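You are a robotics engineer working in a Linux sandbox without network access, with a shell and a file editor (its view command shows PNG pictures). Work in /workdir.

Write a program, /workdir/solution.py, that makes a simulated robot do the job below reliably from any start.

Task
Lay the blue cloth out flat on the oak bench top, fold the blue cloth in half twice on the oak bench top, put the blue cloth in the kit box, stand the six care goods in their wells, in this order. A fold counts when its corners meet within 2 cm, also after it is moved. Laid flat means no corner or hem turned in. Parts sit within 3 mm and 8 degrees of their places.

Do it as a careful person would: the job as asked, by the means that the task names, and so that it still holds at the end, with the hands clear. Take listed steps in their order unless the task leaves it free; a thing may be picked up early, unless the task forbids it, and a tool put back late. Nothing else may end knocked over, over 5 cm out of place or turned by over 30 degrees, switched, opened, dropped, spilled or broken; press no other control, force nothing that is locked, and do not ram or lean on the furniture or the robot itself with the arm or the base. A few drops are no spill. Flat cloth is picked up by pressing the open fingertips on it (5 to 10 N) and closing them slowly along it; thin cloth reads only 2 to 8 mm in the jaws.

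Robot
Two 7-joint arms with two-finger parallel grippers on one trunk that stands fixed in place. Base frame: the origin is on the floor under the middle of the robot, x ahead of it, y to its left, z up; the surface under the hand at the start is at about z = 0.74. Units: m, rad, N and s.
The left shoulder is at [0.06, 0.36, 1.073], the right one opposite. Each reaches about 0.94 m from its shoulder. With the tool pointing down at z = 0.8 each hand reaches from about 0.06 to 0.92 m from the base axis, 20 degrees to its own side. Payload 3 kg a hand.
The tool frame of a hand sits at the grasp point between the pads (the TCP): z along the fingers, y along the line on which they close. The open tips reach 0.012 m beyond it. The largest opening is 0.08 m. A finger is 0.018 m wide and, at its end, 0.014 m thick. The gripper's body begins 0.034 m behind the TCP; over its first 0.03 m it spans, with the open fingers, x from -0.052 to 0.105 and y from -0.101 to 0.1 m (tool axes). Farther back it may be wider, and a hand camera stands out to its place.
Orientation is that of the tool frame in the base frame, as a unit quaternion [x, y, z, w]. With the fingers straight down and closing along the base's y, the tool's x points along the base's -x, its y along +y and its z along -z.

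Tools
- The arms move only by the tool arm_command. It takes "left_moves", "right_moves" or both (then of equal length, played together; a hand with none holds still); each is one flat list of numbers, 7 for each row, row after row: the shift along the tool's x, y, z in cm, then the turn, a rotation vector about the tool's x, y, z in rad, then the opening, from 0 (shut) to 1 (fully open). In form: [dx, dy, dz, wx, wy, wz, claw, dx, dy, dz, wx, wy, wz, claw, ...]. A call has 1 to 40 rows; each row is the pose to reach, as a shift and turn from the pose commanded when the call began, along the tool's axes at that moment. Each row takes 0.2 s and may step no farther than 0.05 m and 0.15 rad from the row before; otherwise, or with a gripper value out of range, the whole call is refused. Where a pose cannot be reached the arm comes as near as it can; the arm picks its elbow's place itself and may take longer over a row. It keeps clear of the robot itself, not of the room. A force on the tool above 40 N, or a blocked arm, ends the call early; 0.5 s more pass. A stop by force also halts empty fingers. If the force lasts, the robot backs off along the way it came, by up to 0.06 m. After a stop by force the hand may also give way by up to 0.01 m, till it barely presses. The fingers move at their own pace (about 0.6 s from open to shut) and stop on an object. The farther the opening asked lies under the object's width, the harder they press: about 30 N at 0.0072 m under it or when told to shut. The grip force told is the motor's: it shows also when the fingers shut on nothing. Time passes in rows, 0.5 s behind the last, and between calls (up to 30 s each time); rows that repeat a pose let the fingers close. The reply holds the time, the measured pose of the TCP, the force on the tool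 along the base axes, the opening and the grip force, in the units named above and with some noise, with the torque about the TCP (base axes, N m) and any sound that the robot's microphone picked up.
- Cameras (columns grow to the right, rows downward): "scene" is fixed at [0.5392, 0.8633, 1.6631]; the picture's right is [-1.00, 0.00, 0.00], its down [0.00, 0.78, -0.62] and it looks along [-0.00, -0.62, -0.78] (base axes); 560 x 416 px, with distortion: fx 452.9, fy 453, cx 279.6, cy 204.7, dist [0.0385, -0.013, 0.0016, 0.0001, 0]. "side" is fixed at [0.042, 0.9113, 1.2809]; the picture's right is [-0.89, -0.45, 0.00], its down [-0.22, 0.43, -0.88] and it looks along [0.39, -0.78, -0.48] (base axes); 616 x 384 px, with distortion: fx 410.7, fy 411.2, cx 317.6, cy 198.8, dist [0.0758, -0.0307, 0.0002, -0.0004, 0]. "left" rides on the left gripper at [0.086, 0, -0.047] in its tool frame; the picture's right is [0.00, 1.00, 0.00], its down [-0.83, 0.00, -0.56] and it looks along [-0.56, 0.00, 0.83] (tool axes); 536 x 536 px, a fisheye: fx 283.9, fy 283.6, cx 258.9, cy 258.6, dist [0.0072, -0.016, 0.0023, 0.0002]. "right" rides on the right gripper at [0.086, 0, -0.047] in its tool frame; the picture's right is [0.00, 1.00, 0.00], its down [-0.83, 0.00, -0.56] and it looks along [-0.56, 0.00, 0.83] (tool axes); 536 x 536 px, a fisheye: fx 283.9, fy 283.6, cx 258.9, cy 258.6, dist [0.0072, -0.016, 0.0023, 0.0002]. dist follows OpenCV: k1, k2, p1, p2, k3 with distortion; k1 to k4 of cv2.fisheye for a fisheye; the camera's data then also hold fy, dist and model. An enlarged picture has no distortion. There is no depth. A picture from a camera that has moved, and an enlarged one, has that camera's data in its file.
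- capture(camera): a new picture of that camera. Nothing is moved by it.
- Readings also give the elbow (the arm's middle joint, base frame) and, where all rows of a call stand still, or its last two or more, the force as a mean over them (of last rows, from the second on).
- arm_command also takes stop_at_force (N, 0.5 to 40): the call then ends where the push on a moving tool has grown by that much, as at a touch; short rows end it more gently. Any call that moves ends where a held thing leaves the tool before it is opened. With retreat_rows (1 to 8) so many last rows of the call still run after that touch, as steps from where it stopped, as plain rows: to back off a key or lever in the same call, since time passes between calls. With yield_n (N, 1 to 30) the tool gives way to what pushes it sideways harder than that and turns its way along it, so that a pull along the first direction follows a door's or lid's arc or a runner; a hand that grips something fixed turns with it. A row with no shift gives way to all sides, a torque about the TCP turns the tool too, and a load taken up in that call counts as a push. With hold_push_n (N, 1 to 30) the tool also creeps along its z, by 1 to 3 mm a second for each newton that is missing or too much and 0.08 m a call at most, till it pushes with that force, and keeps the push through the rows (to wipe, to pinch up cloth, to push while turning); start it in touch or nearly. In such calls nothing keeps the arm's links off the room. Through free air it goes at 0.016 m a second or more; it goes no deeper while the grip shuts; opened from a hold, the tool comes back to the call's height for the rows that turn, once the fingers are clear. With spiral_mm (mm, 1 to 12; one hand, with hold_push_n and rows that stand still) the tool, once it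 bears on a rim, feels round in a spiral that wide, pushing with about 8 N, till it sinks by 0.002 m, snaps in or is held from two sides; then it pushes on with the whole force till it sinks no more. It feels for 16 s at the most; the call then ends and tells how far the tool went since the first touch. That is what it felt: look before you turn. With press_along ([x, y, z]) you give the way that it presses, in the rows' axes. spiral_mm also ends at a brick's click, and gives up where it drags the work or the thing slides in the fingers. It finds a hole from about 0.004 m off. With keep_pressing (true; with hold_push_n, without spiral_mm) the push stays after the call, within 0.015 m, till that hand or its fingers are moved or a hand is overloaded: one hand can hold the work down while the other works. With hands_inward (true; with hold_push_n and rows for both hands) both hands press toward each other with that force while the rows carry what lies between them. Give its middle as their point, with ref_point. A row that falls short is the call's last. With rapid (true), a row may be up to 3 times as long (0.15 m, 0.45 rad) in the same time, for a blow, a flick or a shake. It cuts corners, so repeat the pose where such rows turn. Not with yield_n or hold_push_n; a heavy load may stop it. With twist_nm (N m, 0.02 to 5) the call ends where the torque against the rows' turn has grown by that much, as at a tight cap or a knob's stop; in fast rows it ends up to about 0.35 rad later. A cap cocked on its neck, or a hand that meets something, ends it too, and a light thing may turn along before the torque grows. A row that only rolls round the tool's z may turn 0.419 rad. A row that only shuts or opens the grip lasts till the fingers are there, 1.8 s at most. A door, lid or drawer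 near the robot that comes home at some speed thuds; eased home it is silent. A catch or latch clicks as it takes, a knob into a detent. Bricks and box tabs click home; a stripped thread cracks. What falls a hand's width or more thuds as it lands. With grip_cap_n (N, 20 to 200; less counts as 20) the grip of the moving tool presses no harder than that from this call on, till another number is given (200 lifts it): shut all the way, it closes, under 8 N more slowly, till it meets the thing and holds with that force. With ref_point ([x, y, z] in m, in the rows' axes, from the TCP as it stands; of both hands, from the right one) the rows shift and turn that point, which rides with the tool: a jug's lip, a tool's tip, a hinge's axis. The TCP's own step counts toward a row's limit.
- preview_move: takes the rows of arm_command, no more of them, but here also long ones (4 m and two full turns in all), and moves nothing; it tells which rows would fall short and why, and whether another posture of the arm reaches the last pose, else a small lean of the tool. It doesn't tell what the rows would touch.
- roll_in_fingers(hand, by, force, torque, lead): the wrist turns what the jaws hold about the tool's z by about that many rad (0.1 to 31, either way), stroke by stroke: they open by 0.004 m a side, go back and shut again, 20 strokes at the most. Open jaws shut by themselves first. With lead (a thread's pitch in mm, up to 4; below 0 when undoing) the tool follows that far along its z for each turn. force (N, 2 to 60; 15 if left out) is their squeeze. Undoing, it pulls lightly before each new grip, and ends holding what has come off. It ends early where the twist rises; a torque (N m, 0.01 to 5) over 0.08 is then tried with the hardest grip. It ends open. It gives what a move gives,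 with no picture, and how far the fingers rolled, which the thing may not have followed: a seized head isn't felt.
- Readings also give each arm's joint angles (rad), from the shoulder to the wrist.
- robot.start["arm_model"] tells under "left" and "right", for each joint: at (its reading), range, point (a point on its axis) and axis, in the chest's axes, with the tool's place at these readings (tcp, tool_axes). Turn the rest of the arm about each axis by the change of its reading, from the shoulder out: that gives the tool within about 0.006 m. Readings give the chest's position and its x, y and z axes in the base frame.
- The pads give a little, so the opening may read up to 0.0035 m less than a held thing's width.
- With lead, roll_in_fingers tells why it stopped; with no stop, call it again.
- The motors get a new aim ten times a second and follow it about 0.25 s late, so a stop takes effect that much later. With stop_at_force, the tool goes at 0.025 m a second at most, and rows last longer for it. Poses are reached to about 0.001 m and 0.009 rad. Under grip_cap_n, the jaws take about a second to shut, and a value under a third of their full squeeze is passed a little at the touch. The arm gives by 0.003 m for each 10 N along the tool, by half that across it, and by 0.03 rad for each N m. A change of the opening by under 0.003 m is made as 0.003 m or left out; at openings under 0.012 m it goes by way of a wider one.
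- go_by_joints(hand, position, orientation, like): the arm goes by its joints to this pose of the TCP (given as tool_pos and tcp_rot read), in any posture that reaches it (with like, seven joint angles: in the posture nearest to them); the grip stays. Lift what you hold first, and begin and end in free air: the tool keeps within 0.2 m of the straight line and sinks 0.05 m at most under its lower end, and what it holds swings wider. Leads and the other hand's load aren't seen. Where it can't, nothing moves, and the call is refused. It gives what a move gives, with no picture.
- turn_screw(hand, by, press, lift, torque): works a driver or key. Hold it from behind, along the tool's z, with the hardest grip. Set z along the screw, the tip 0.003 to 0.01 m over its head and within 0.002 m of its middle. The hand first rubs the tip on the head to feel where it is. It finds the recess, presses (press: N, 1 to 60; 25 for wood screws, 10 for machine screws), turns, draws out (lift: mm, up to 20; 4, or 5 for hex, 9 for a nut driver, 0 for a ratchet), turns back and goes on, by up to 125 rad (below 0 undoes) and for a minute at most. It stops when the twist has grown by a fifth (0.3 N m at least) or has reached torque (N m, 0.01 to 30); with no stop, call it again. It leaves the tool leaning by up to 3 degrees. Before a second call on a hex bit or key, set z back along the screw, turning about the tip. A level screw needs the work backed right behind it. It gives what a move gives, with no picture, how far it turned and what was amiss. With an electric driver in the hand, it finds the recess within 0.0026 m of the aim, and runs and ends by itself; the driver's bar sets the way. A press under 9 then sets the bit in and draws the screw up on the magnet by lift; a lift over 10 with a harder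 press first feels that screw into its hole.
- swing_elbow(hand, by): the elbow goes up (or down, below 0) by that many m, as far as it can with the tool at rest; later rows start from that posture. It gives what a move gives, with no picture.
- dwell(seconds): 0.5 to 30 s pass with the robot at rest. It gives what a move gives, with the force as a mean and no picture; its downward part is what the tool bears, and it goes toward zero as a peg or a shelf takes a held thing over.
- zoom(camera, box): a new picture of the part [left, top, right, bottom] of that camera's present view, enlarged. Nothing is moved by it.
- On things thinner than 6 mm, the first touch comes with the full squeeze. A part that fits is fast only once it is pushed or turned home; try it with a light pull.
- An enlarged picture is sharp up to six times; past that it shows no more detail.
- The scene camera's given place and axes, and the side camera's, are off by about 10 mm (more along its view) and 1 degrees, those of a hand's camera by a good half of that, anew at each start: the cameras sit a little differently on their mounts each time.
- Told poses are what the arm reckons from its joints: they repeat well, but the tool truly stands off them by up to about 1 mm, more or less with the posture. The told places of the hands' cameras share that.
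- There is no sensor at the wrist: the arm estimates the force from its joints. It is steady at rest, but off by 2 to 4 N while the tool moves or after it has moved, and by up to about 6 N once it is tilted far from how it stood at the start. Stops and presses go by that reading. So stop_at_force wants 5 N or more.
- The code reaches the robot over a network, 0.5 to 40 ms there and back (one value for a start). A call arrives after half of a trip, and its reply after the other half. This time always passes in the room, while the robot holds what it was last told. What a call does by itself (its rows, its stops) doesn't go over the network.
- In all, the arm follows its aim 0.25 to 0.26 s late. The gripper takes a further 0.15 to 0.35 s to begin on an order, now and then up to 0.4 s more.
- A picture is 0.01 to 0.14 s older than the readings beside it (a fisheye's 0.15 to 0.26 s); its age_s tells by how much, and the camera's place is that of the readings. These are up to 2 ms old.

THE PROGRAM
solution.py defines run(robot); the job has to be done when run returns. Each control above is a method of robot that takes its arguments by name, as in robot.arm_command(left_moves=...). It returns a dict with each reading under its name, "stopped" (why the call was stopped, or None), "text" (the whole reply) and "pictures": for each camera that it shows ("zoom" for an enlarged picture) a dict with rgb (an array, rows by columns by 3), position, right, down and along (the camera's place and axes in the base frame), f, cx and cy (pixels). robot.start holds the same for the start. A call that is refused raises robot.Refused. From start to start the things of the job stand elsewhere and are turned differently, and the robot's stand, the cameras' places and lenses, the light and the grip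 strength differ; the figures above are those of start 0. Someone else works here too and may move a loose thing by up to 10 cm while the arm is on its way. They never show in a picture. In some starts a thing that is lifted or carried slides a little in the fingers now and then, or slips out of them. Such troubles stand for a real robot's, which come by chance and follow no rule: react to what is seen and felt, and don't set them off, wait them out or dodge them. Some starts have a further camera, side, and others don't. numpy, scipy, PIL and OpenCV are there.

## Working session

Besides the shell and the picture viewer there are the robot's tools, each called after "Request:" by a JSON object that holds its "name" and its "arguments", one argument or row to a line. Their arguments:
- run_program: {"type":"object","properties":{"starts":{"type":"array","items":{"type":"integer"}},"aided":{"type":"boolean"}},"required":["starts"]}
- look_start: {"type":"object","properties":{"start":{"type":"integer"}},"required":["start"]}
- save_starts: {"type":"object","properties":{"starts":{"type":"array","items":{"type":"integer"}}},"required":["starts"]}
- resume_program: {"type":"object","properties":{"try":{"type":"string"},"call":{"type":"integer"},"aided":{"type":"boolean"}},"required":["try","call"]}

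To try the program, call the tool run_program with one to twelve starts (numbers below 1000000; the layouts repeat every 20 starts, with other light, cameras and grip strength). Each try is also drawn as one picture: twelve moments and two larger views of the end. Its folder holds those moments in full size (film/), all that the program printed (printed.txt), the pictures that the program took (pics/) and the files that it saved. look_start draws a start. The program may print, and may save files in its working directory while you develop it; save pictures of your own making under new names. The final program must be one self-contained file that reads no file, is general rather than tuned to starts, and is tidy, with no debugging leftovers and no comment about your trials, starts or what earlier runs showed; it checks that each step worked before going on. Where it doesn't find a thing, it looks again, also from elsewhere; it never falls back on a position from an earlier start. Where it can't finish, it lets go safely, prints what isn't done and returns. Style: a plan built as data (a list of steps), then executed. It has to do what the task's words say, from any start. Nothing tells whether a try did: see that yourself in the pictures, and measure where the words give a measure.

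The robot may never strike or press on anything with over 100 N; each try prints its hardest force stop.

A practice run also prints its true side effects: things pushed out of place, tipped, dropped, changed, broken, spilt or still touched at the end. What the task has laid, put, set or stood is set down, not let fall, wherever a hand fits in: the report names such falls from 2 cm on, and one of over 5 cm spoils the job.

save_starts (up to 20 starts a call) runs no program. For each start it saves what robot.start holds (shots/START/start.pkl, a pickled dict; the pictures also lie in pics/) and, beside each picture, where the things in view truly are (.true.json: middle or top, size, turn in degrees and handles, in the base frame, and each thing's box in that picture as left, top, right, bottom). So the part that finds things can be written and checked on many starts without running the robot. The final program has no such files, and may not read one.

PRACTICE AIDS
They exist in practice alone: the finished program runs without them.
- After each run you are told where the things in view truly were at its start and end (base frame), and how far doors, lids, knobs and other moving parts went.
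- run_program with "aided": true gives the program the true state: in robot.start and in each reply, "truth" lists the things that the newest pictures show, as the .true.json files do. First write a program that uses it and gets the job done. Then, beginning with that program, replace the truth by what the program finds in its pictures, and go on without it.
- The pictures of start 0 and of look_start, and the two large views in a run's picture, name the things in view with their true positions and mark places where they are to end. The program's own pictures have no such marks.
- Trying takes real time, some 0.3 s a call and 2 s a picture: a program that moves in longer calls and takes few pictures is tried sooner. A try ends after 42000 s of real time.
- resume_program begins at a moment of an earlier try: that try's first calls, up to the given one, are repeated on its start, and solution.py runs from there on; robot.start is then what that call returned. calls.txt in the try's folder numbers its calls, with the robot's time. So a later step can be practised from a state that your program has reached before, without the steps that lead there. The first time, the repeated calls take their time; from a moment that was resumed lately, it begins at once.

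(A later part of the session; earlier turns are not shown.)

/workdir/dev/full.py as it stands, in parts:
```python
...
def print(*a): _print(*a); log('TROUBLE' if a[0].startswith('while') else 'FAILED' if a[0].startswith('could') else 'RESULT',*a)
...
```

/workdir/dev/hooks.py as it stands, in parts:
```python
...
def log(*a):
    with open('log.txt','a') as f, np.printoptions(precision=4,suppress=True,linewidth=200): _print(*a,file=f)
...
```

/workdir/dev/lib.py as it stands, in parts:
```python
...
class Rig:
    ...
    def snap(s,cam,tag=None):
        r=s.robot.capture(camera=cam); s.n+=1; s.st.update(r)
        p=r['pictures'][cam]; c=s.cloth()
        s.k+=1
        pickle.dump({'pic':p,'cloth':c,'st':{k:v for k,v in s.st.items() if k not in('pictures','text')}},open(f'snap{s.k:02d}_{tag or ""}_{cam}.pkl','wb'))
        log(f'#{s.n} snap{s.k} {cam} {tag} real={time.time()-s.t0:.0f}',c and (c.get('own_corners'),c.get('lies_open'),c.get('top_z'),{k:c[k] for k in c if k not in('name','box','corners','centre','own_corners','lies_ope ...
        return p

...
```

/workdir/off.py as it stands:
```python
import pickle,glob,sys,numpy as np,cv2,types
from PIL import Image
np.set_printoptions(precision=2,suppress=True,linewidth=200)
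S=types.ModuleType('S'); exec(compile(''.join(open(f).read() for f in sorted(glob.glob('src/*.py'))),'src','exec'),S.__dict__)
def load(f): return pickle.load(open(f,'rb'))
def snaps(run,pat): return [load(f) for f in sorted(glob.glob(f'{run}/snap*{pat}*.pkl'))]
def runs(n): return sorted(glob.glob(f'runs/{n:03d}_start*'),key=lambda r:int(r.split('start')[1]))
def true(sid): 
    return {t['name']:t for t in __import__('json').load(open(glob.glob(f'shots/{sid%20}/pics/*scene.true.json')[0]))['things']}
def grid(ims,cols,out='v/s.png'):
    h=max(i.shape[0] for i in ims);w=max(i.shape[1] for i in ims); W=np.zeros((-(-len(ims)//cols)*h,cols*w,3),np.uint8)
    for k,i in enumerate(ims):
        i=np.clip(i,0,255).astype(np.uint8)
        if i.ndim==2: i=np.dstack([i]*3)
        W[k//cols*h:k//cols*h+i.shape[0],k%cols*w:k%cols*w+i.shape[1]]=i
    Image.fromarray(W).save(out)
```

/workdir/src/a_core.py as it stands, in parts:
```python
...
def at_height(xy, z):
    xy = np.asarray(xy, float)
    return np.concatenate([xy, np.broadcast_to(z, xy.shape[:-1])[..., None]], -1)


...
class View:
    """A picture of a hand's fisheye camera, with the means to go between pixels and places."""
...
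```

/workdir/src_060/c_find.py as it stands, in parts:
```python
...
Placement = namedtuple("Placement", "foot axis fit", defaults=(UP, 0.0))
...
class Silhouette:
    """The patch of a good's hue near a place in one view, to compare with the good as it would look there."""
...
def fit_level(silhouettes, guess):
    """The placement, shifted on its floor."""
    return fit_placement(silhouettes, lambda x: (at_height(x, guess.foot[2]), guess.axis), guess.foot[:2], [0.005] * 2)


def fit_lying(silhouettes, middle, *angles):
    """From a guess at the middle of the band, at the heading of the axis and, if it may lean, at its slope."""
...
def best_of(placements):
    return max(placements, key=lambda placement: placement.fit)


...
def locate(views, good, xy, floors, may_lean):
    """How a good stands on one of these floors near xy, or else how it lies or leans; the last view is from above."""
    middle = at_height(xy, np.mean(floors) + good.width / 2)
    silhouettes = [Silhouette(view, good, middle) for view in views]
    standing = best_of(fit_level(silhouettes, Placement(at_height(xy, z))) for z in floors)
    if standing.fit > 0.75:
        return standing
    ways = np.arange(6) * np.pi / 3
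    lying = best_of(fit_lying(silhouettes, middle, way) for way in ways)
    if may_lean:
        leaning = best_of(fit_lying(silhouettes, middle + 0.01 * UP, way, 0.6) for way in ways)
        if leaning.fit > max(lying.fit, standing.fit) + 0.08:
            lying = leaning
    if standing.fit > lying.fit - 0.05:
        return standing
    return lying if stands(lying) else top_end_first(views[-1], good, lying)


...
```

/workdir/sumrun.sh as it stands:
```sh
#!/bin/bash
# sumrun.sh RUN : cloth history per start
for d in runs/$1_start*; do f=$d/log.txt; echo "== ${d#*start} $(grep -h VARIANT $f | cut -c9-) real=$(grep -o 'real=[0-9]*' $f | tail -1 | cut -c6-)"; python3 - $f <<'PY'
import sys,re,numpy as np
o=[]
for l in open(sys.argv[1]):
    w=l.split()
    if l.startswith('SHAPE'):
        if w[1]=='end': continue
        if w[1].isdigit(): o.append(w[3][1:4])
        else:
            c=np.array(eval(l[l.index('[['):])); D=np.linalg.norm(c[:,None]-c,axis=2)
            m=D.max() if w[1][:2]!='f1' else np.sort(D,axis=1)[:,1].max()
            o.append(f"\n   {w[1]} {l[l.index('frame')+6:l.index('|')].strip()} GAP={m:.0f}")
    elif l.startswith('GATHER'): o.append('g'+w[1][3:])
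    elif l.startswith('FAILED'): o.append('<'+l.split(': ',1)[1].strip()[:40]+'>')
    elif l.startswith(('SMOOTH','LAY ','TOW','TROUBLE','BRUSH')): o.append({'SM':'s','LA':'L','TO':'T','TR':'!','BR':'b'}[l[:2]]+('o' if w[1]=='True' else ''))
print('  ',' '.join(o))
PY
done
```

```bash
cd /workdir; cat > t49.py <<'PY'
from off import *
import re
from multiprocessing import Pool
J=[]
for f in sorted(glob.glob('runs/0[3-6]*_start*/log.txt')):
    L=open(f).read().split('\n'); sn=[]
    for i,l in enumerate(L):
        m=re.match(r'#\d+ snap(\d+) ',l)
        if m: sn.append(int(m.group(1)))
        if l.startswith('found') and i+1<len(L) and not any(x.startswith('pick') for x in L[max(i-8,0):i]) and len(sn)>1:
            J.append((f[:-8],sn[-2:],[g for g in S.GOODS if g.name in l][0].name))
def job(j):
    d,sn,name=j; g=[g for g in S.GOODS if g.name==name][0]
    P=[load(glob.glob(f'{d}/snap{n:03d}_*.pkl')[0]) for n in sn]
    t=[t for t in P[-1]['truth'] if t['name']==name]
    if not t or 'tilt' not in t[0]: return
    t=t[0]; c=np.array(t['centre'])
    if c[2]>.7405+(g.height/2 if t['tilt']<10 else g.width/2)+.002: return
    V=[S.View(p['pic'],p['mount']) for p in P]; xy=c[:2]+.002; mid=S.at_height(xy,.74+g.width/2)
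    sil=[S.Silhouette(v,g,mid) for v in V]; st=S.fit_level(sil,S.Placement(S.at_height(xy,.74)))
    ly=S.best_of(S.fit_lying(sil,mid,w) for w in np.arange(6)*np.pi/3)
    return name,t['tilt'],st.fit,ly.fit,ly.foot[2]-.74-g.width/2
R=[r for r in Pool(8).map(job,J) if r]
for g in S.GOODS:
    for up in (1,0):
        a=np.array([r[2:] for r in R if r[0]==g.name and (r[1]<10)==up])
        if len(a): print(g.name,'up' if up else 'lying',len(a),'stand fit',np.percentile(a[:,0],[0,10,50,100]),'stand-lie',np.percentile(a[:,0]-a[:,1],[0,10,50,90,100]))
PY
time python3 t49.py
```

```text
pink polish jar up 36 stand fit [0.67 0.93 0.95 0.97] stand-lie [0.05 0.06 0.14 0.15 0.16]
pink polish jar lying 26 stand fit [0.75 0.75 0.76 0.81] stand-lie [-0.21 -0.21 -0.21 -0.14 -0.14]
green silk reel up 21 stand fit [0.83 0.88 0.91 0.94] stand-lie [0.18 0.29 0.52 0.56 0.56]
green silk reel lying 22 stand fit [0.13 0.14 0.15 0.42] stand-lie [-0.8  -0.79 -0.78 -0.72 -0.53]
purple pearl vial up 22 stand fit [0.56 0.69 0.82 0.88] stand-lie [0.08 0.29 0.48 0.54 0.56]
purple pearl vial lying 29 stand fit [0.09 0.14 0.17 0.42] stand-lie [-0.75 -0.68 -0.63 -0.6  -0.45]
yellow wax stick up 39 stand fit [0.55 0.83 0.89 0.94] stand-lie [0.28 0.36 0.56 0.61 0.63]
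yellow wax stick lying 12 stand fit [0.1  0.11 0.15 0.43] stand-lie [-0.81 -0.79 -0.75 -0.54 -0.5 ]
red dusting brush up 14 stand fit [0.79 0.84 0.88 0.92] stand-lie [0.28 0.31 0.55 0.6  0.61]
red dusting brush lying 6 stand fit [0.1  0.11 0.17 0.38] stand-lie [-0.74 -0.74 -0.69 -0.53 -0.53]
teal wash bottle up 27 stand fit [0.76 0.82 0.86 0.93] stand-lie [0.25 0.3  0.48 0.55 0.57]
teal wash bottle lying 16 stand fit [0.21 0.23 0.33 0.49] stand-lie [-0.71 -0.7  -0.6  -0.48 -0.44]
real	0m55.536s
user	1m45.832s
sys	0m2.617s
```

```bash
cd /workdir; sed -i 's/if standing.fit > 0.75:/if standing.fit > 0.85:/' src/c_find.py; ./build.sh res full; python3 -c "print('\n'.join(['limit=95']*12))" > queue.txt; sed -n '/^class Cloth/,/^def over_bench/p' src/g_cloth.py | sed -n '55,125p'
```

```text
attr? room min
attr? goods get
unused start_id
unused thing
unused rebuild

    def pinch_pair(self, spots, swings=(0,), turn=0.0):
        """The cost of poses for both hands that leave room between the arms, and the poses (None if there are none)."""
        options = [[(cost, pose, arm_balls(hand, pose)) for cost, pose in self.pinch_poses(hand, *spot, swings)
                    if abs(pose.yaw + turn - middle_yaw(hand, self.room.work + [0, 0.12 * SIDE[hand]])) < 2.3]
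                   for hand, spot in zip(HANDS, spots)]
        for left, right in sorted(product(*options), key=lambda pair: pair[0][0] + pair[1][0]):
            if room_between(left[2], right[2]) > 0.029:
                return left[0] + right[0], dict(left=left[1], right=right[1])
        return np.inf, None

    def come_down(self, poses, level=PRESS):
        """Brings the fingertips down to this level, two hands from outside; an idle hand steps aside."""
        if not poses:
            raise Trouble("the hands cannot both reach the cloth")
        arms = self.arms
        self.shunned += [(h, xy_of(p)) for h, p in poses.items()]
        ways = {h: arms.route(h, self.aside(h)) for h in HANDS}
        for hand, pose in poses.items():
            outside, above = (within_reach(hand, shifted(pose, by, 0.09)) for by in (apart(poses, hand), (0, 0)))
            ways[hand] = arms.route(hand, outside._replace(z=CLEAR_Z)) + [above, over_bench(pose, 0.018)]
        arms.go(ways)
        self.settle(poses, np.linspace(level + 0.006, level, 5))

    def settle(self, poses, levels):
        """Lowers the fingertips level by level: a press that begins in free air, or fast, would bounce."""
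        self.arms.move({h: [over_bench(p, level) for level in levels] for h, p in poses.items()})

    def rub(self, slides, gap, rows, force, lead=2, rest=2):
        """Presses on the cloth while each hand slides that far and its fingers go to this gap."""
        poses = {h: self.arms.pose(h) for h in slides}
        self.arms.move({h: [shifted(p, slides[h] * k)._replace(gap=p.gap + (gap - p.gap) * k) for k in np.linspace(0, 1, rows)]
                        for h, p in poses.items()}, lead=lead, rest=rest, hold_push_n=force)

    def pinch(self, poses, drifts=None, force=7, level=PRESS):
        """Presses the open fingertips on the cloth and shuts them slowly, drifting so that no hem is strained."""
        self.come_down(poses, level)
        self.rub(drifts or dict.fromkeys(poses, STILL), 0.0, 9, force, rest=6)
        self.lift(poses, 0.03)
        self.check_hold(poses)

    def gather(self, poses):
        """Pushes up an arch of cloth and shuts the fingers on it once they are off the bench, so that it stays upright."""
        self.come_down(poses)
        self.rub(dict.fromkeys(poses, STILL), 0.028, 7, GATHER_FORCE, lead=6, rest=4)
        self.lift(poses, 0.016, step=0.006, rest=1)
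        self.arms.set_gap(poses, 0.0)

    def ungather(self, poses):
        """Lets the arch down again and draws it flat."""
        self.arms.set_gap(poses, 0.026)
        self.settle({h: p._replace(gap=0.026) for h, p in poses.items()}, (0.013, 0.008, 0.006, 0.004, 0.0025, PRESS))
        self.rub(dict.fromkeys(poses, STILL), FULL_GAP, 4, GATHER_FORCE, lead=6, rest=4)
        self.ease_off(poses, 0.008)

    def lift(self, hands, height, **options):
        self.arms.move({h: [shifted(self.arms.pose(h), (0, 0), height)] for h in hands}, **options)

    def check_hold(self, hands):
        if min(map(self.arms.gap, hands)) < 0.0007:
            raise Trouble("the cloth is not in the fingers")
        self.shunned = []

    def press_and_slide(self, slides, gap):
        """Irons the cloth under the hands while they slide and their fingers open; then takes them off it."""
        self.settle({h: self.arms.pose(h) for h in slides}, (SKIM, 0.002, PRESS))
        self.rub(slides, gap, 6, 6)
        self.ease_off(slides, 0.0035)

    def ease_off(self, hands, height):
        """Takes the push away slowly, or the cloth would snap back."""
```

Request:
{"name": "run_program", "arguments": {
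  "starts": [80,81,82,83,84,85,86,87,88,89,90,92],
  "aided": true
}}

```text
start 80: the program ran to its end; ended at 711 s after 313 calls; force stops 0; side effects: none; picture: runs/061_start80/film.png
truly, at the start (base frame, m): blue cloth middle [0.616, 0.327, 0.76], its own corners [[0.531, 0.369, 0.746], [0.606, 0.312, 0.741], [0.586, 0.267, 0.743], [0.659, 0.414, 0.741]], 24% lying open; oak bench top top [0.69, -0.04, 0.74], turned -90.0 degrees; kit box top [0.6, -0.218, 0.744], turned -90.0 degrees; teal wash bottle middle [0.465, -0.134, 0.775], turned -50.0 degrees; yellow wax stick middle [0.522, -0.01, 0.768], turned 143.0 degrees; pink polish jar middle [0.406, -0.254, 0.761], turned -122.0 degrees; red dusting brush middle [0.379, -0.425, 0.768], turned 6.0 degrees; green silk reel middle [0.481, -0.507, 0.763], turned 149.0 degrees; purple pearl vial middle [0.374, -0.196, 0.765], turned 101.0 degrees; navy kit box middle [0.6, -0.27, 0.753], turned -90.0 degrees; purple seed bead jar middle [0.975, 0.28, 0.782], turned -81.0 degrees; green seed bead jar middle [0.985, 0.37, 0.782], turned -90.0 degrees
truly, at the end (base frame, m): blue cloth middle [0.599, 0.108, 0.746], its own corners [[0.695, 0.22, 0.748], [0.434, 0.155, 0.753], [0.688, 0.161, 0.749], [0.677, -0.029, 0.755]], 49% lying open; oak bench top top [0.69, -0.04, 0.74], turned -90.0 degrees; kit box top [0.6, -0.218, 0.744], turned -90.0 degrees; teal wash bottle middle [0.761, -0.379, 0.775], turned -81.0 degrees; yellow wax stick middle [0.612, -0.489, 0.768], turned 93.0 degrees; pink polish jar middle [0.406, -0.254, 0.761], turned -122.0 degrees; red dusting brush middle [0.379, -0.425, 0.768], turned 6.0 degrees; green silk reel middle [0.481, -0.507, 0.763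], turned 149.0 degrees; purple pearl vial middle [0.374, -0.196, 0.765], turned 101.0 degrees; navy kit box middle [0.6, -0.27, 0.753], turned -90.0 degrees
while spreading the cloth: the left hand fell short
while spreading the cloth: the cloth is not in the fingers
could not fold the cloth in half again: the quarters do not lie on each other

start 81: the program ran to its end; ended at 915 s after 420 calls; force stops 0; side effects: none; picture: runs/061_start81/film.png
truly, at the start (base frame, m): blue cloth middle [0.677, 0.165, 0.76], its own corners [[0.602, 0.235, 0.744], [0.647, 0.173, 0.743], [0.642, 0.098, 0.772], [0.762, 0.228, 0.741]], 25% lying open; oak bench top top [0.74, -0.14, 0.74], turned -90.0 degrees; kit box top [0.65, -0.318, 0.744], turned -90.0 degrees; teal wash bottle middle [0.498, -0.26, 0.775], turned -16.0 degrees; yellow wax stick middle [0.443, -0.365, 0.768], turned 30.0 degrees; pink polish jar middle [0.594, -0.109, 0.761], turned 7.0 degrees; red dusting brush middle [0.512, -0.447, 0.768], turned 33.0 degrees; green silk reel middle [0.418, -0.279, 0.763], turned 161.0 degrees; purple pearl vial middle [0.568, -0.182, 0.765], turned 167.0 degrees; navy kit box middle [0.65, -0.37, 0.753], turned -90.0 degrees
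truly, at the end (base frame, m): blue cloth middle [0.661, 0.037, 0.744], its own corners [[0.726, 0.096, 0.741], [0.72, 0.091, 0.764], [0.727, 0.114, 0.75], [0.716, 0.114, 0.741]], 26% lying open; oak bench top top [0.74, -0.14, 0.74], turned -90.0 degrees; kit box top [0.65, -0.318, 0.744], turned -90.0 degrees; teal wash bottle middle [0.498, -0.26, 0.775], turned -16.0 degrees; yellow wax stick middle [0.443, -0.365, 0.768], turned 30.0 degrees; pink polish jar middle [0.5, -0.552, 0.761], turned -41.0 degrees; red dusting brush middle [0.512, -0.447, 0.768], turned 33.0 degrees; green silk reel middle [0.418, -0.279, 0.763], turned 161.0 degrees; purple pearl vial middle [0.62, -0.592, 0.765], turned 67.0 degrees; navy kit box middle [0.65, -0.37, 0.753], turned -90.0 degrees
while spreading the cloth: the left hand fell short
while spreading the cloth: the cloth is not in the fingers
while spreading the cloth: the cloth is not in the fingers
could not fold the cloth in half again: the quarters do not lie on each other

start 82: the program ran to its end; ended at 764 s after 334 calls; force stops 0; side effects: none; picture: runs/061_start82/film.png
truly, at the start (base frame, m): blue cloth middle [0.53, 0.279, 0.759], its own corners [[0.459, 0.334, 0.76], [0.521, 0.277, 0.74], [0.5, 0.222, 0.742], [0.576, 0.364, 0.741]], 26% lying open; oak bench top top [0.59, -0.09, 0.74], turned -90.0 degrees; kit box top [0.5, -0.268, 0.744], turned -90.0 degrees; teal wash bottle middle [0.283, -0.321, 0.775], turned 44.0 degrees; yellow wax stick middle [0.377, -0.058, 0.768], turned -34.0 degrees; pink polish jar middle [0.299, -0.205, 0.761], turned 108.0 degrees; red dusting brush middle [0.355, -0.404, 0.768], turned 11.0 degrees; green silk reel middle [0.36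, -0.578, 0.763], turned 87.0 degrees; purple pearl vial middle [0.33, -0.513, 0.765], turned -81.0 degrees; navy kit box middle [0.5, -0.32, 0.753], turned -90.0 degrees
truly, at the end (base frame, m): blue cloth middle [0.512, 0.075, 0.754], its own corners [[0.458, 0.094, 0.741], [0.466, 0.072, 0.751], [0.554, 0.078, 0.745], [0.622, 0.167, 0.747]], 33% lying open; oak bench top top [0.59, -0.09, 0.74], turned -90.0 degrees; kit box top [0.5, -0.268, 0.744], turned -90.0 degrees; teal wash bottle middle [0.283, -0.321, 0.775], turned 44.0 degrees; yellow wax stick middle [0.502, -0.538, 0.768], turned -98.0 degrees; pink polish jar middle [0.299, -0.205, 0.761], turned 108.0 degrees; red dusting brush middle [0.355, -0.404, 0.768], turned 11.0 degrees; green silk reel middle [0.36, -0.578, 0.763], turned 87.0 degrees; purple pearl vial middle [0.33, -0.513, 0.765], turned -81.0 degrees; navy kit box middle [0.5, -0.32, 0.753], turned -90.0 degrees; orange seed bead jar middle [0.87, 0.41, 0.782], turned -99.0 degrees; green seed bead jar middle [0.885, 0.32, 0.782], turned -90.0 degrees; purple seed bead jar middle [0.875, 0.23, 0.782], turned -81.0 degrees
while spreading the cloth: the left hand fell short
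could not fold the cloth in half again: the quarters do not lie on each other
while spreading the cloth: stopped on the way: stopped in row 4 (right hand): the arm was blocked; the commanded pose is now the measured one

start 83: the program ran to its end; ended at 792 s after 351 calls; force stops 2, the hardest at 66 N; side effects: none; picture: runs/061_start83/film.png
truly, at the start (base frame, m): blue cloth middle [0.566, 0.358, 0.76], its own corners [[0.463, 0.354, 0.749], [0.539, 0.319, 0.743], [0.6, 0.264, 0.757], [0.611, 0.438, 0.741]], 25% lying open; oak bench top top [0.69, 0.01, 0.74], turned -90.0 degrees; kit box top [0.6, -0.168, 0.744], turned -90.0 degrees; teal wash bottle middle [0.383, -0.354, 0.775], turned 135.0 degrees; yellow wax stick middle [0.533, -0.441, 0.768], turned 7.0 degrees; pink polish jar middle [0.516, 0.053, 0.761], turned -88.0 degrees; red dusting brush middle [0.371, -0.238, 0.768], turned -4.0 degrees; green silk reel middle [0.455, -0.262, 0.763], turned 111.0 degrees; purple pearl vial middle [0.405, -0.305, 0.765], turned -14.0 degrees; navy kit box middle [0.6, -0.22, 0.753], turned -90.0 degrees
truly, at the end (base frame, m): blue cloth middle [0.604, 0.046, 0.743], its own corners [[0.663, 0.121, 0.743], [0.666, 0.119, 0.741], [0.675, 0.112, 0.743], [0.659, 0.122, 0.744]], 26% lying open; oak bench top top [0.69, 0.01, 0.74], turned -90.0 degrees; kit box top [0.6, -0.168, 0.744], turned -90.0 degrees; teal wash bottle middle [0.383, -0.354, 0.775], turned 135.0 degrees; yellow wax stick middle [0.533, -0.441, 0.768], turned 7.0 degrees; pink polish jar middle [0.652, -0.441, 0.761], turned -138.0 degrees; red dusting brush middle [0.371, -0.238, 0.768], turned -4.0 degrees; green silk reel middle [0.455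, -0.262, 0.763], turned 111.0 degrees; purple pearl vial middle [0.405, -0.305, 0.765], turned -14.0 degrees; navy kit box middle [0.6, -0.22, 0.753], turned -90.0 degrees
while spreading the cloth: the cloth is not in the fingers
could not fold the cloth in half again: the quarters do not lie on each other
while spreading the cloth: stopped on the way: stopped in row 3 (right hand): the arm was blocked; the commanded pose is now the measured one
could not fold the cloth in half again: the quarters do not lie on each other

start 84: the program ran to its end; ended at 770 s after 353 calls; force stops 0; side effects: none; picture: runs/061_start84/film.png
truly, at the start (base frame, m): blue cloth middle [0.604, 0.157, 0.759], its own corners [[0.535, 0.229, 0.755], [0.58, 0.163, 0.741], [0.575, 0.091, 0.745], [0.69, 0.21, 0.741]], 29% lying open; oak bench top top [0.74, -0.09, 0.74], turned -90.0 degrees; kit box top [0.65, -0.268, 0.744], turned -90.0 degrees; teal wash bottle middle [0.471, -0.191, 0.775], turned -63.0 degrees; yellow wax stick middle [0.48, -0.312, 0.768], turned 83.0 degrees; pink polish jar middle [0.446, -0.111, 0.761], turned -118.0 degrees; red dusting brush middle [0.457, -0.486, 0.768], turned 1.0 degrees; green silk reel middle [0.466, -0.379, 0.763], turned -96.0 degrees; purple pearl vial middle [0.526, -0.042, 0.765], turned 79.0 degrees; navy kit box middle [0.65, -0.32, 0.753], turned -90.0 degrees
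truly, at the end (base frame, m): blue cloth middle [0.564, 0.079, 0.742], its own corners [[0.698, -0.061, 0.754], [0.674, 0.193, 0.762], [0.424, 0.22, 0.741], [0.426, -0.061, 0.741]], 96% lying open; oak bench top top [0.74, -0.09, 0.74], turned -90.0 degrees; kit box top [0.65, -0.268, 0.744], turned -90.0 degrees; teal wash bottle middle [0.471, -0.191, 0.775], turned -63.0 degrees; yellow wax stick middle [0.48, -0.312, 0.768], turned 83.0 degrees; pink polish jar middle [0.591, -0.542, 0.761], turned 156.0 degrees; red dusting brush middle [0.457, -0.486, 0.768], turned 1.0 degrees; green silk reel middle [0.466, -0.379, 0.763], turned -96.0 degrees; purple pearl vial middle [0.712, -0.543, 0.765], turned 29.0 degrees; navy kit box middle [0.65, -0.32, 0.753], turned -90.0 degrees
could not fold the cloth in half again: the quarters do not lie on each other
while spreading the cloth: the cloth is not in the fingers

start 85: the program ran to its end; ended at 661 s after 367 calls; force stops 0; side effects: none; picture: runs/061_start85/film.png
truly, at the start (base frame, m): blue cloth middle [0.547, 0.423, 0.757], its own corners [[0.471, 0.487, 0.746], [0.535, 0.417, 0.74], [0.527, 0.293, 0.741], [0.634, 0.503, 0.741]], 32% lying open; oak bench top top [0.64, 0.06, 0.74], turned -90.0 degrees; kit box top [0.55, -0.118, 0.744], turned -90.0 degrees; teal wash bottle middle [0.33, -0.331, 0.775], turned 81.0 degrees; yellow wax stick middle [0.417, -0.362, 0.768], turned 157.0 degrees; pink polish jar middle [0.388, -0.159, 0.761], turned -132.0 degrees; red dusting brush middle [0.49, -0.429, 0.768], turned 26.0 degrees; green silk reel middle [0.33, -0.229, 0.763], turned 24.0 degrees; purple pearl vial middle [0.412, 0.035, 0.765], turned -66.0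 degrees; navy kit box middle [0.55, -0.17, 0.753], turned -90.0 degrees
truly, at the end (base frame, m): blue cloth middle [0.555, -0.127, 0.747], its own corners [[0.62, -0.059, 0.747], [0.62, -0.058, 0.744], [0.621, -0.058, 0.751], [0.622, -0.058, 0.75]], 26% lying open; oak bench top top [0.64, 0.06, 0.74], turned -90.0 degrees; kit box top [0.548, -0.126, 0.744], turned -90.0 degrees; teal wash bottle middle [0.612, -0.246, 0.779], turned 74.0 degrees; yellow wax stick middle [0.554, -0.246, 0.772], turned 159.0 degrees; pink polish jar middle [0.49, -0.245, 0.765], turned -160.0 degrees; red dusting brush middle [0.612, -0.298, 0.772], turned 74.0 degrees; green silk reel middle [0.555, -0.298, 0.767], turned 65.0 degrees; purple pearl vial middle [0.49, -0.298, 0.769], turned -96.0 degrees; navy kit box middle [0.548, -0.178, 0.753], turned -90.0 degrees; purple seed bead jar middle [0.925, 0.38, 0.782], turned -81.0 degrees
while spreading the cloth: the cloth is not to be seen
while spreading the cloth: the cloth is not in the fingers
while spreading the cloth: stopped on the way: stopped in row 2 (right hand): the arm was blocked; the commanded pose is now the measured one

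start 86: the program ran to its end; ended at 481 s after 253 calls; force stops 0; side effects: none; picture: runs/061_start86/film.png
truly, at the start (base frame, m): blue cloth middle [0.456, 0.239, 0.761], its own corners [[0.374, 0.268, 0.753], [0.447, 0.235, 0.741], [0.422, 0.182, 0.741], [0.501, 0.337, 0.741]], 24% lying open; oak bench top top [0.59, -0.09, 0.74], turned -90.0 degrees; kit box top [0.5, -0.268, 0.744], turned -90.0 degrees; teal wash bottle middle [0.408, -0.503, 0.775], turned -80.0 degrees; yellow wax stick middle [0.364, -0.231, 0.768], turned 68.0 degrees; pink polish jar middle [0.374, -0.119, 0.761], turned 7.0 degrees; red dusting brush middle [0.303, -0.413, 0.768], turned -24.0 degrees; green silk reel middle [0.36, -0.288, 0.763], turned 93.0 degrees; purple pearl vial middle [0.29, -0.493, 0.765], turned -11.0 degrees; navy kit box middle [0.5, -0.32, 0.753], turned -90.0 degrees; purple seed bead jar middle [0.875, 0.23, 0.782], turned -81.0 degrees; green seed bead jar middle [0.885, 0.32, 0.782], turned -90.0 degrees
truly, at the end (base frame, m): blue cloth middle [0.508, -0.263, 0.747], its own corners [[0.579, -0.194, 0.748], [0.574, -0.195, 0.747], [0.577, -0.201, 0.745], [0.578, -0.197, 0.749]], 26% lying open; oak bench top top [0.59, -0.09, 0.74], turned -90.0 degrees; kit box top [0.504, -0.264, 0.744], turned -92.0 degrees; teal wash bottle middle [0.563, -0.386, 0.779], turned 19.0 degrees; yellow wax stick middle [0.504, -0.384, 0.772], turned 42.0 degrees; pink polish jar middle [0.441, -0.382, 0.765], turned -18.0 degrees; red dusting brush middle [0.56, -0.439, 0.772], turned 116.0 degrees; green silk reel middle [0.502, -0.436, 0.767], turned 138.0 degrees; purple pearl vial middle [0.439, -0.433, 0.769],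 turned 51.0 degrees; navy kit box middle [0.501, -0.316, 0.753], turned -92.0 degrees; orange seed bead jar middle [0.87, 0.41, 0.782], turned -99.0 degrees; green seed bead jar middle [0.885, 0.32, 0.782], turned -90.0 degrees; purple seed bead jar middle [0.875, 0.23, 0.782], turned -81.0 degrees

start 87: the program ran to its end; ended at 760 s after 348 calls; force stops 0; side effects: none; picture: runs/061_start87/film.png
truly, at the start (base frame, m): blue cloth middle [0.534, 0.315, 0.757], its own corners [[0.43, 0.328, 0.745], [0.517, 0.304, 0.741], [0.589, 0.198, 0.742], [0.58, 0.395, 0.741]], 30% lying open; oak bench top top [0.59, -0.09, 0.74], turned -90.0 degrees; kit box top [0.5, -0.268, 0.744], turned -90.0 degrees; teal wash bottle middle [0.292, -0.108, 0.775], turned 39.0 degrees; yellow wax stick middle [0.282, -0.403, 0.768], turned 43.0 degrees; pink polish jar middle [0.32, -0.32, 0.761], turned 63.0 degrees; red dusting brush middle [0.402, -0.496, 0.768], turned 13.0 degrees; green silk reel middle [0.301, -0.252, 0.763], turned 32.0 degrees; purple pearl vial middle [0.361, -0.07, 0.765], turned -60.0 degrees; navy kit box middle [0.5, -0.32, 0.753], turned -90.0 degrees; purple seed bead jar middle [0.875, 0.23, 0.782], turned -81.0 degrees
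truly, at the end (base frame, m): blue cloth middle [0.504, 0.037, 0.745], its own corners [[0.562, 0.114, 0.743], [0.567, 0.106, 0.746], [0.588, 0.086, 0.742], [0.567, 0.1, 0.755]], 27% lying open; oak bench top top [0.59, -0.09, 0.74], turned -90.0 degrees; kit box top [0.5, -0.268, 0.744], turned -90.0 degrees; teal wash bottle middle [0.661, -0.429, 0.775], turned -15.0 degrees; yellow wax stick middle [0.282, -0.403, 0.768], turned 43.0 degrees; pink polish jar middle [0.32, -0.32, 0.761], turned 63.0 degrees; red dusting brush middle [0.402, -0.496, 0.768], turned 13.0 degrees; green silk reel middle [0.301, -0.252, 0.763], turned 32.0 degrees; purple pearl vial middle [0.511, -0.539, 0.765], turned -67.0 degrees; navy kit box middle [0.5, -0.32, 0.753], turned -90.0 degrees; orange seed bead jar middle [0.87, 0.41, 0.782], turned -99.0 degrees; green seed bead jar middle [0.885, 0.32, 0.782], turned -90.0 degrees; purple seed bead jar middle [0.875, 0.23, 0.782], turned -81.0 degrees
could not fold the cloth in half again: the quarters do not lie on each other
could not fold the cloth in half again: the quarters do not lie on each other

start 88: the program ran to its end; ended at 836 s after 390 calls; force stops 1, the hardest at 47 N; side effects: none; picture: runs/061_start88/film.png
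truly, at the start (base frame, m): blue cloth middle [0.451, 0.435, 0.758], its own corners [[0.351, 0.44, 0.751], [0.434, 0.422, 0.741], [0.473, 0.364, 0.755], [0.446, 0.542, 0.741]], 29% lying open; oak bench top top [0.54, 0.06, 0.74], turned -90.0 degrees; kit box top [0.45, -0.118, 0.744], turned -90.0 degrees; teal wash bottle middle [0.269, 0.069, 0.775], turned 47.0 degrees; yellow wax stick middle [0.306, -0.005, 0.768], turned -146.0 degrees; pink polish jar middle [0.29, -0.191, 0.761], turned 88.0 degrees; red dusting brush middle [0.396, -0.369, 0.768], turned 3.0 degrees; green silk reel middle [0.315, -0.313, 0.763], turned 177.0 degrees; purple pearl vial middle [0.255, -0.276, 0.765], turned 146.0 degrees; navy kit box middle [0.45, -0.17, 0.753], turned -90.0 degrees; purple seed bead jar middle [0.825, 0.38, 0.782], turned -81.0 degrees; green seed bead jar middle [0.835, 0.47, 0.782], turned -90.0 degrees
truly, at the end (base frame, m): blue cloth middle [0.447, -0.124, 0.748], its own corners [[0.513, -0.05, 0.75], [0.515, -0.065, 0.75], [0.503, -0.048, 0.745], [0.502, -0.048, 0.746]], 26% lying open; oak bench top top [0.54, 0.06, 0.74], turned -90.0 degrees; kit box top [0.45, -0.118, 0.744], turned -90.0 degrees; teal wash bottle middle [0.619, -0.27, 0.775], turned -8.0 degrees; yellow wax stick middle [0.51, -0.389, 0.768], turned 109.0 degrees; pink polish jar middle [0.29, -0.191, 0.761], turned 88.0 degrees; red dusting brush middle [0.396, -0.369, 0.768], turned 3.0 degrees; green silk reel middle [0.315, -0.313, 0.763], turned 177.0 degrees; purple pearl vial middle [0.255, -0.276, 0.765], turned 146.0 degrees; navy kit box middle [0.45, -0.17, 0.753], turned -90.0 degrees; purple seed bead jar middle [0.825, 0.38, 0.782], turned -81.0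 degrees; green seed bead jar middle [0.835, 0.47, 0.782], turned -90.0 degrees; orange seed bead jar middle [0.82, 0.56, 0.782], turned -99.0 degrees
could not fold the cloth in half again: the quarters do not lie on each other
while spreading the cloth: the cloth is not in the fingers
while spreading the cloth: the cloth is not in the fingers
could not put the cloth in the kit box: the cloth has not stayed folded

start 89: the program ran to its end; ended at 764 s after 341 calls; force stops 1, the hardest at 40 N; side effects: none; picture: runs/061_start89/film.png
truly, at the start (base frame, m): blue cloth middle [0.584, 0.232, 0.756], its own corners [[0.508, 0.314, 0.753], [0.561, 0.233, 0.741], [0.592, 0.089, 0.741], [0.651, 0.296, 0.741]], 31% lying open; oak bench top top [0.64, -0.09, 0.74], turned -90.0 degrees; kit box top [0.55, -0.268, 0.744], turned -90.0 degrees; teal wash bottle middle [0.352, -0.225, 0.775], turned 7.0 degrees; yellow wax stick middle [0.411, -0.225, 0.768], turned 156.0 degrees; pink polish jar middle [0.434, -0.123, 0.761], turned 100.0 degrees; red dusting brush middle [0.387, -0.48, 0.768], turned -18.0 degrees; green silk reel middle [0.317, -0.292, 0.763], turned 80.0 degrees; purple pearl vial middle [0.385, -0.341, 0.765], turned 173.0 degrees; navy kit box middle [0.55, -0.32, 0.753], turned -90.0 degrees; purple seed bead jar middle [0.925, 0.23, 0.782], turned -81.0 degrees; green seed bead jar middle [0.935, 0.32, 0.782], turned -90.0 degrees; orange seed bead jar middle [0.92, 0.41, 0.782], turned -99.0 degrees
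truly, at the end (base frame, m): blue cloth middle [0.549, 0.047, 0.745], its own corners [[0.598, 0.122, 0.749], [0.6, 0.122, 0.749], [0.625, 0.109, 0.742], [0.602, 0.124, 0.749]], 27% lying open; oak bench top top [0.64, -0.09, 0.74], turned -90.0 degrees; kit box top [0.55, -0.268, 0.744], turned -90.0 degrees; teal wash bottle middle [0.352, -0.225, 0.775], turned 7.0 degrees; yellow wax stick middle [0.411, -0.225, 0.768], turned 156.0 degrees; pink polish jar middle [0.491, -0.536, 0.761], turned 34.0 degrees; red dusting brush middle [0.387, -0.48, 0.768], turned -18.0 degrees; green silk reel middle [0.317, -0.292, 0.763], turned 80.0 degrees; purple pearl vial middle [0.385, -0.341, 0.765], turned 173.0 degrees; navy kit box middle [0.55, -0.32, 0.753], turned -90.0 degrees; orange seed bead jar middle [0.92, 0.41, 0.782], turned -99.0 degrees; green seed bead jar middle [0.935, 0.32, 0.782], turned -90.0 degrees
while spreading the cloth: the cloth is not in the fingers
could not fold the cloth in half again: the quarters do not lie on each other
could not fold the cloth in half again: the quarters do not lie on each other

start 90: the program ran to its end; ended at 725 s after 323 calls; force stops 0; side effects: none; picture: runs/061_start90/film.png
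truly, at the start (base frame, m): blue cloth middle [0.641, 0.133, 0.757], its own corners [[0.541, 0.146, 0.747], [0.625, 0.119, 0.741], [0.672, 0.08, 0.757], [0.672, 0.227, 0.741]], 29% lying open; oak bench top top [0.74, -0.14, 0.74], turned -90.0 degrees; kit box top [0.65, -0.318, 0.744], turned -90.0 degrees; teal wash bottle middle [0.438, -0.357, 0.775], turned -147.0 degrees; yellow wax stick middle [0.558, -0.622, 0.768], turned -147.0 degrees; pink polish jar middle [0.459, -0.272, 0.761], turned 156.0 degrees; red dusting brush middle [0.603, -0.543, 0.768], turned -23.0 degrees; green silk reel middle [0.499, -0.128, 0.763], turned 114.0 degrees; purple pearl vial middle [0.517, -0.513, 0.765], turned -130.0 degrees; navy kit box middle [0.65, -0.37, 0.753], turned -90.0 degrees
truly, at the end (base frame, m): blue cloth middle [0.58, 0.074, 0.745], its own corners [[0.715, 0.217, 0.741], [0.457, 0.187, 0.753], [0.481, -0.067, 0.744], [0.713, -0.064, 0.741]], 85% lying open; oak bench top top [0.74, -0.14, 0.74], turned -90.0 degrees; kit box top [0.65, -0.318, 0.744], turned -90.0 degrees; teal wash bottle middle [0.438, -0.357, 0.775], turned -147.0 degrees; yellow wax stick middle [0.558, -0.622, 0.768], turned -147.0 degrees; pink polish jar middle [0.459, -0.272, 0.761], turned 156.0 degrees; red dusting brush middle [0.603, -0.543, 0.768], turned -23.0 degrees; green silk reel middle [0.701, -0.594, 0.763], turned 66.0 degrees; purple pearl vial middle [0.517, -0.513, 0.765], turned -130.0 degrees; navy kit box middle [0.65, -0.37, 0.753], turned -90.0 degrees
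while spreading the cloth: stopped on the way: stopped in row 3 (right hand): the arm was blocked; the commanded pose is now the measured one
could not fold the cloth in half again: the quarters do not lie on each other
while spreading the cloth: the left hand fell short
while spreading the cloth: the cloth is not in the fingers

start 92: the program ran to its end; ended at 875 s after 404 calls; force stops 0; side effects: none; picture: runs/061_start92/film.png
truly, at the start (base frame, m): blue cloth middle [0.696, 0.382, 0.759], its own corners [[0.611, 0.443, 0.751], [0.672, 0.391, 0.741], [0.667, 0.324, 0.753], [0.773, 0.479, 0.741]], 32% lying open; oak bench top top [0.79, 0.01, 0.74], turned -90.0 degrees; kit box top [0.7, -0.168, 0.744], turned -90.0 degrees; teal wash bottle middle [0.643, 0.089, 0.775], turned 47.0 degrees; yellow wax stick middle [0.518, -0.219, 0.768], turned 27.0 degrees; pink polish jar middle [0.568, -0.428, 0.761], turned 144.0 degrees; red dusting brush middle [0.514, -0.387, 0.768], turned 4.0 degrees; green silk reel middle [0.552, -0.097, 0.763], turned 155.0 degrees; purple pearl vial middle [0.483, -0.304, 0.765], turned -70.0 degrees; navy kit box middle [0.7, -0.22, 0.753], turned -90.0 degrees
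truly, at the end (base frame, m): blue cloth middle [0.533, 0.09, 0.752], its own corners [[0.666, 0.13, 0.741], [0.567, 0.04, 0.769], [0.488, 0.246, 0.744], [0.556, 0.077, 0.778]], 24% lying open; oak bench top top [0.79, 0.01, 0.74], turned -90.0 degrees; kit box top [0.7, -0.168, 0.744], turned -90.0 degrees; teal wash bottle middle [0.792, -0.458, 0.755], turned 112.0 degrees; yellow wax stick middle [0.518, -0.219, 0.768], turned 27.0 degrees; pink polish jar middle [0.568, -0.428, 0.761], turned 144.0 degrees; red dusting brush middle [0.514, -0.387, 0.768], turned 4.0 degrees; green silk reel middle [0.71, -0.439, 0.763], turned 118.0 degrees; purple pearl vial middle [0.483, -0.304, 0.765], turned -70.0 degrees; navy kit box middle [0.7, -0.22, 0.753], turned -90.0 degrees
could not get the green silk reel out of the cloth's way: the green silk reel was not where it had been seen
could not get the teal wash bottle out of the cloth's way: stopped on the way: stopped in row 5 (right hand): the held thing left the tool; the commanded pose is now the measured one
while spreading the cloth: the cloth is not in the fingers
could not fold the cloth in half again: the quarters do not lie on each other
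while spreading the cloth: stopped on the way: stopped in row 2 (right hand): the arm was blocked (hand on the other arm); the commanded pose is now the measured one
```

```bash
cd /workdir; ./sumrun.sh 061
```

```text
== 80 limit=95 real=5965
   .24 L .50 L ! .50 L .66 L .91 L ! .89 b .92 b .67 L .96 s .97 s .98 
   f1 [144 289] miss 4 GAP=8 g028 
   f2 [170 176] miss 41 GAP=79 <the quarters do not lie on each other> .28 L .19 T .21 L .27 L .26 L .33 L .32 L .35 L .42 L .47
== 81 limit=95 real=6243
   .25 L .56 L .64 L .68 L .94 b .97 Lo .76 b .82 L .81 b .83 Lo ! .84 b .84 Lo ! .79 b .77 Lo .49 To .32 L .55 L ! .52 L .73 L .74 b .79 b .79 Lo .77 b .78 b .84 b .84 L .95 b .97 s .98 s .98 
   f1 [144 289] miss 8 GAP=13 g022 
   f1u [143 286] miss 7 GAP=19 g024 
   f1u [144 281] miss 7 GAP=21 g024 
   f1u [144 279] miss 6 GAP=25 g024 
   f1u [146 280] miss 8 GAP=25 g024 
   f2 [144 155] miss 12 GAP=24 <the quarters do not lie on each other> .26
== 82 limit=95 real=5885
   .24 L .75 L .96 b .96 Lo .77 b .81 L .94 b .96 L .97 b .98 Lo .74 L ! .75 L .96 b .96 s .97 s .97 
   f1 [144 288] miss 7 GAP=13 g03 
   f2 [149 151] miss 8 GAP=45 <the quarters do not lie on each other> .26 L .28 L .48 L .41 L .65 L ! .54 L .48 L .62 L .63 To .33
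== 83 limit=95 real=6287
   .23 T .27 L ! .26 L .48 L .46 L .74 L .91 s .95 s .98 
   f1 [144 291] miss 7 GAP=4 g027 
   f1u [145 290] miss 8 GAP=4 g029 
   f2 [148 153] miss 12 GAP=22 <the quarters do not lie on each other> .26 L .31 L .21 L .26 L .55 L .90 b .95 Lo .74 b .77 L .87 L ! .91 s .90 s .99 
   f1 [144 293] miss 7 GAP=5 g027 
   f1u [145 289] miss 6 GAP=5 g029 
   f2 [147 151] miss 10 GAP=19 <the quarters do not lie on each other> .26
== 84 limit=95 real=5866
   .30 L .49 L .94 b .94 s .97 s .97 
   f1 [145 292] miss 6 GAP=48 g027 
   f1u [144 287] miss 5 GAP=45 g027 
   f1u [145 289] miss 7 GAP=43 g027 
   f1u [146 285] miss 9 GAP=43 g027 
   f1u [147 285] miss 10 GAP=42 g027 
   f2 [151 155] miss 12 GAP=45 <the quarters do not lie on each other> .26 L .29 L .28 L .36 L .40 L .76 L ! .72 L .88 b .92 Lo .71 b .70 L .88 b .92 b .93 b .93 L .96
== 85 limit=95 real=3841
   ! .30 L .39 L ! .40 L .54 L ! .55 L .71 L .85 b .87 s .95 b .96 s .96 
   f1 [146 289] miss 9 GAP=8 g025 
   f1u [146 288] miss 7 GAP=7 g029 
   f2 [148 148] miss 5 GAP=24 
   box [150 151] miss 6 GAP=3 
   box [151 152] miss 7 GAP=2
== 86 limit=95 real=2965
   .23 L .85 L .92 s .96 s .97 
   f1 [144 292] miss 9 GAP=4 g031 
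   f2 [145 149] miss 5 GAP=10 
   box [149 150] miss 5 GAP=7 
   box [149 151] miss 6 GAP=7
== 87 limit=95 real=5783
   .29 L .53 L .81 L .96 s .97 s .97 
   f1 [144 289] miss 11 GAP=10 g021 
   f1u [144 288] miss 9 GAP=11 g027 
   f1u [145 289] miss 9 GAP=13 g027 
   f1u [144 289] miss 9 GAP=16 g039 
   f2 [149 159] miss 33 GAP=78 <the quarters do not lie on each other> .22 L .29 L .74 L .89 b .89 Lo .74 L .90 s .97 s .98 
   f1 [144 293] miss 9 GAP=22 g024 
   f1u [143 293] miss 14 GAP=26 g024 
   f1u [144 292] miss 13 GAP=24 g027 
   f1u [149 289] miss 15 GAP=23 g027 
   f1u [150 288] miss 15 GAP=23 g036 
   f2 [152 157] miss 22 GAP=38 <the quarters do not lie on each other> .26
== 88 limit=95 real=5839
   .29 L .68 L .86 s .8 L .94 s .94 s .97 
   f1 [144 291] miss 6 GAP=12 g026 
   f1u [144 289] miss 4 GAP=10 g026 
   f1u [144 288] miss 5 GAP=8 g026 
   f1u [144 288] miss 5 GAP=7 g026 
   f1u [143 287] miss 4 GAP=8 g025 
   f2 [147 151] miss 12 GAP=30 <the quarters do not lie on each other> .25 L .30 L .49 L ! .47 L ! .46 L .65 L .95 s .97 s .97 
   f1 [145 293] miss 9 GAP=16 g023 
   f1u [145 289] miss 9 GAP=15 g026 
   f1u [144 283] miss 9 GAP=13 g066 
   f2 [146 148] miss 8 GAP=18 
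   box [147 157] miss 7 GAP=21 <the cloth has not stayed folded> .26
== 89 limit=95 real=6077
   .29 L ! .28 L .45 L .83 L .89 b .90 s .93 s .98 
   f1 [144 292] miss 7 GAP=9 g025 
   f1u [145 291] miss 7 GAP=9 g025 
   f1u [145 289] miss 6 GAP=7 g025 
   f1u [147 290] miss 6 GAP=11 g029 
   f2 [150 151] miss 10 GAP=22 <the quarters do not lie on each other> .25 L .33 L .35 L .35 L .36 L .49 L .49 L .75 L .93 s .97 s .98 
   f1 [142 295] miss 9 GAP=7 g029 
   f2 [148 161] miss 19 GAP=30 <the quarters do not lie on each other> .26
== 90 limit=95 real=5801
   .27 L .44 L .77 L ! .8 L .43 L .74 L .91 s .94 s .95 
   f1 [144 292] miss 8 GAP=6 g029 
   f2 [150 154] miss 15 GAP=31 <the quarters do not lie on each other> .25 L ! .25 L .27 L ! .25 L .21 To .24 L .46 L .79 b .82 L .86 s .64 L .82 L .80 L .84
== 92 limit=95 real=6026
   <the green silk reel was not where it had> <stopped on the way: stopped in row 5 (ri> .32 T .31 L ! .30 L .53 L .87 s .93 s .94 s .93 s .94 L .96 s .97 s .98 
   f1 [144 292] miss 5 GAP=3 g029 
   f2 [155 158] miss 15 GAP=47 <the quarters do not lie on each other> .27 L .29 L .32 L .41 L ! .46 L .72 L .92 b .96 L .86 b .93 Lo .78 L .38 L .41 To .23 L .22
```

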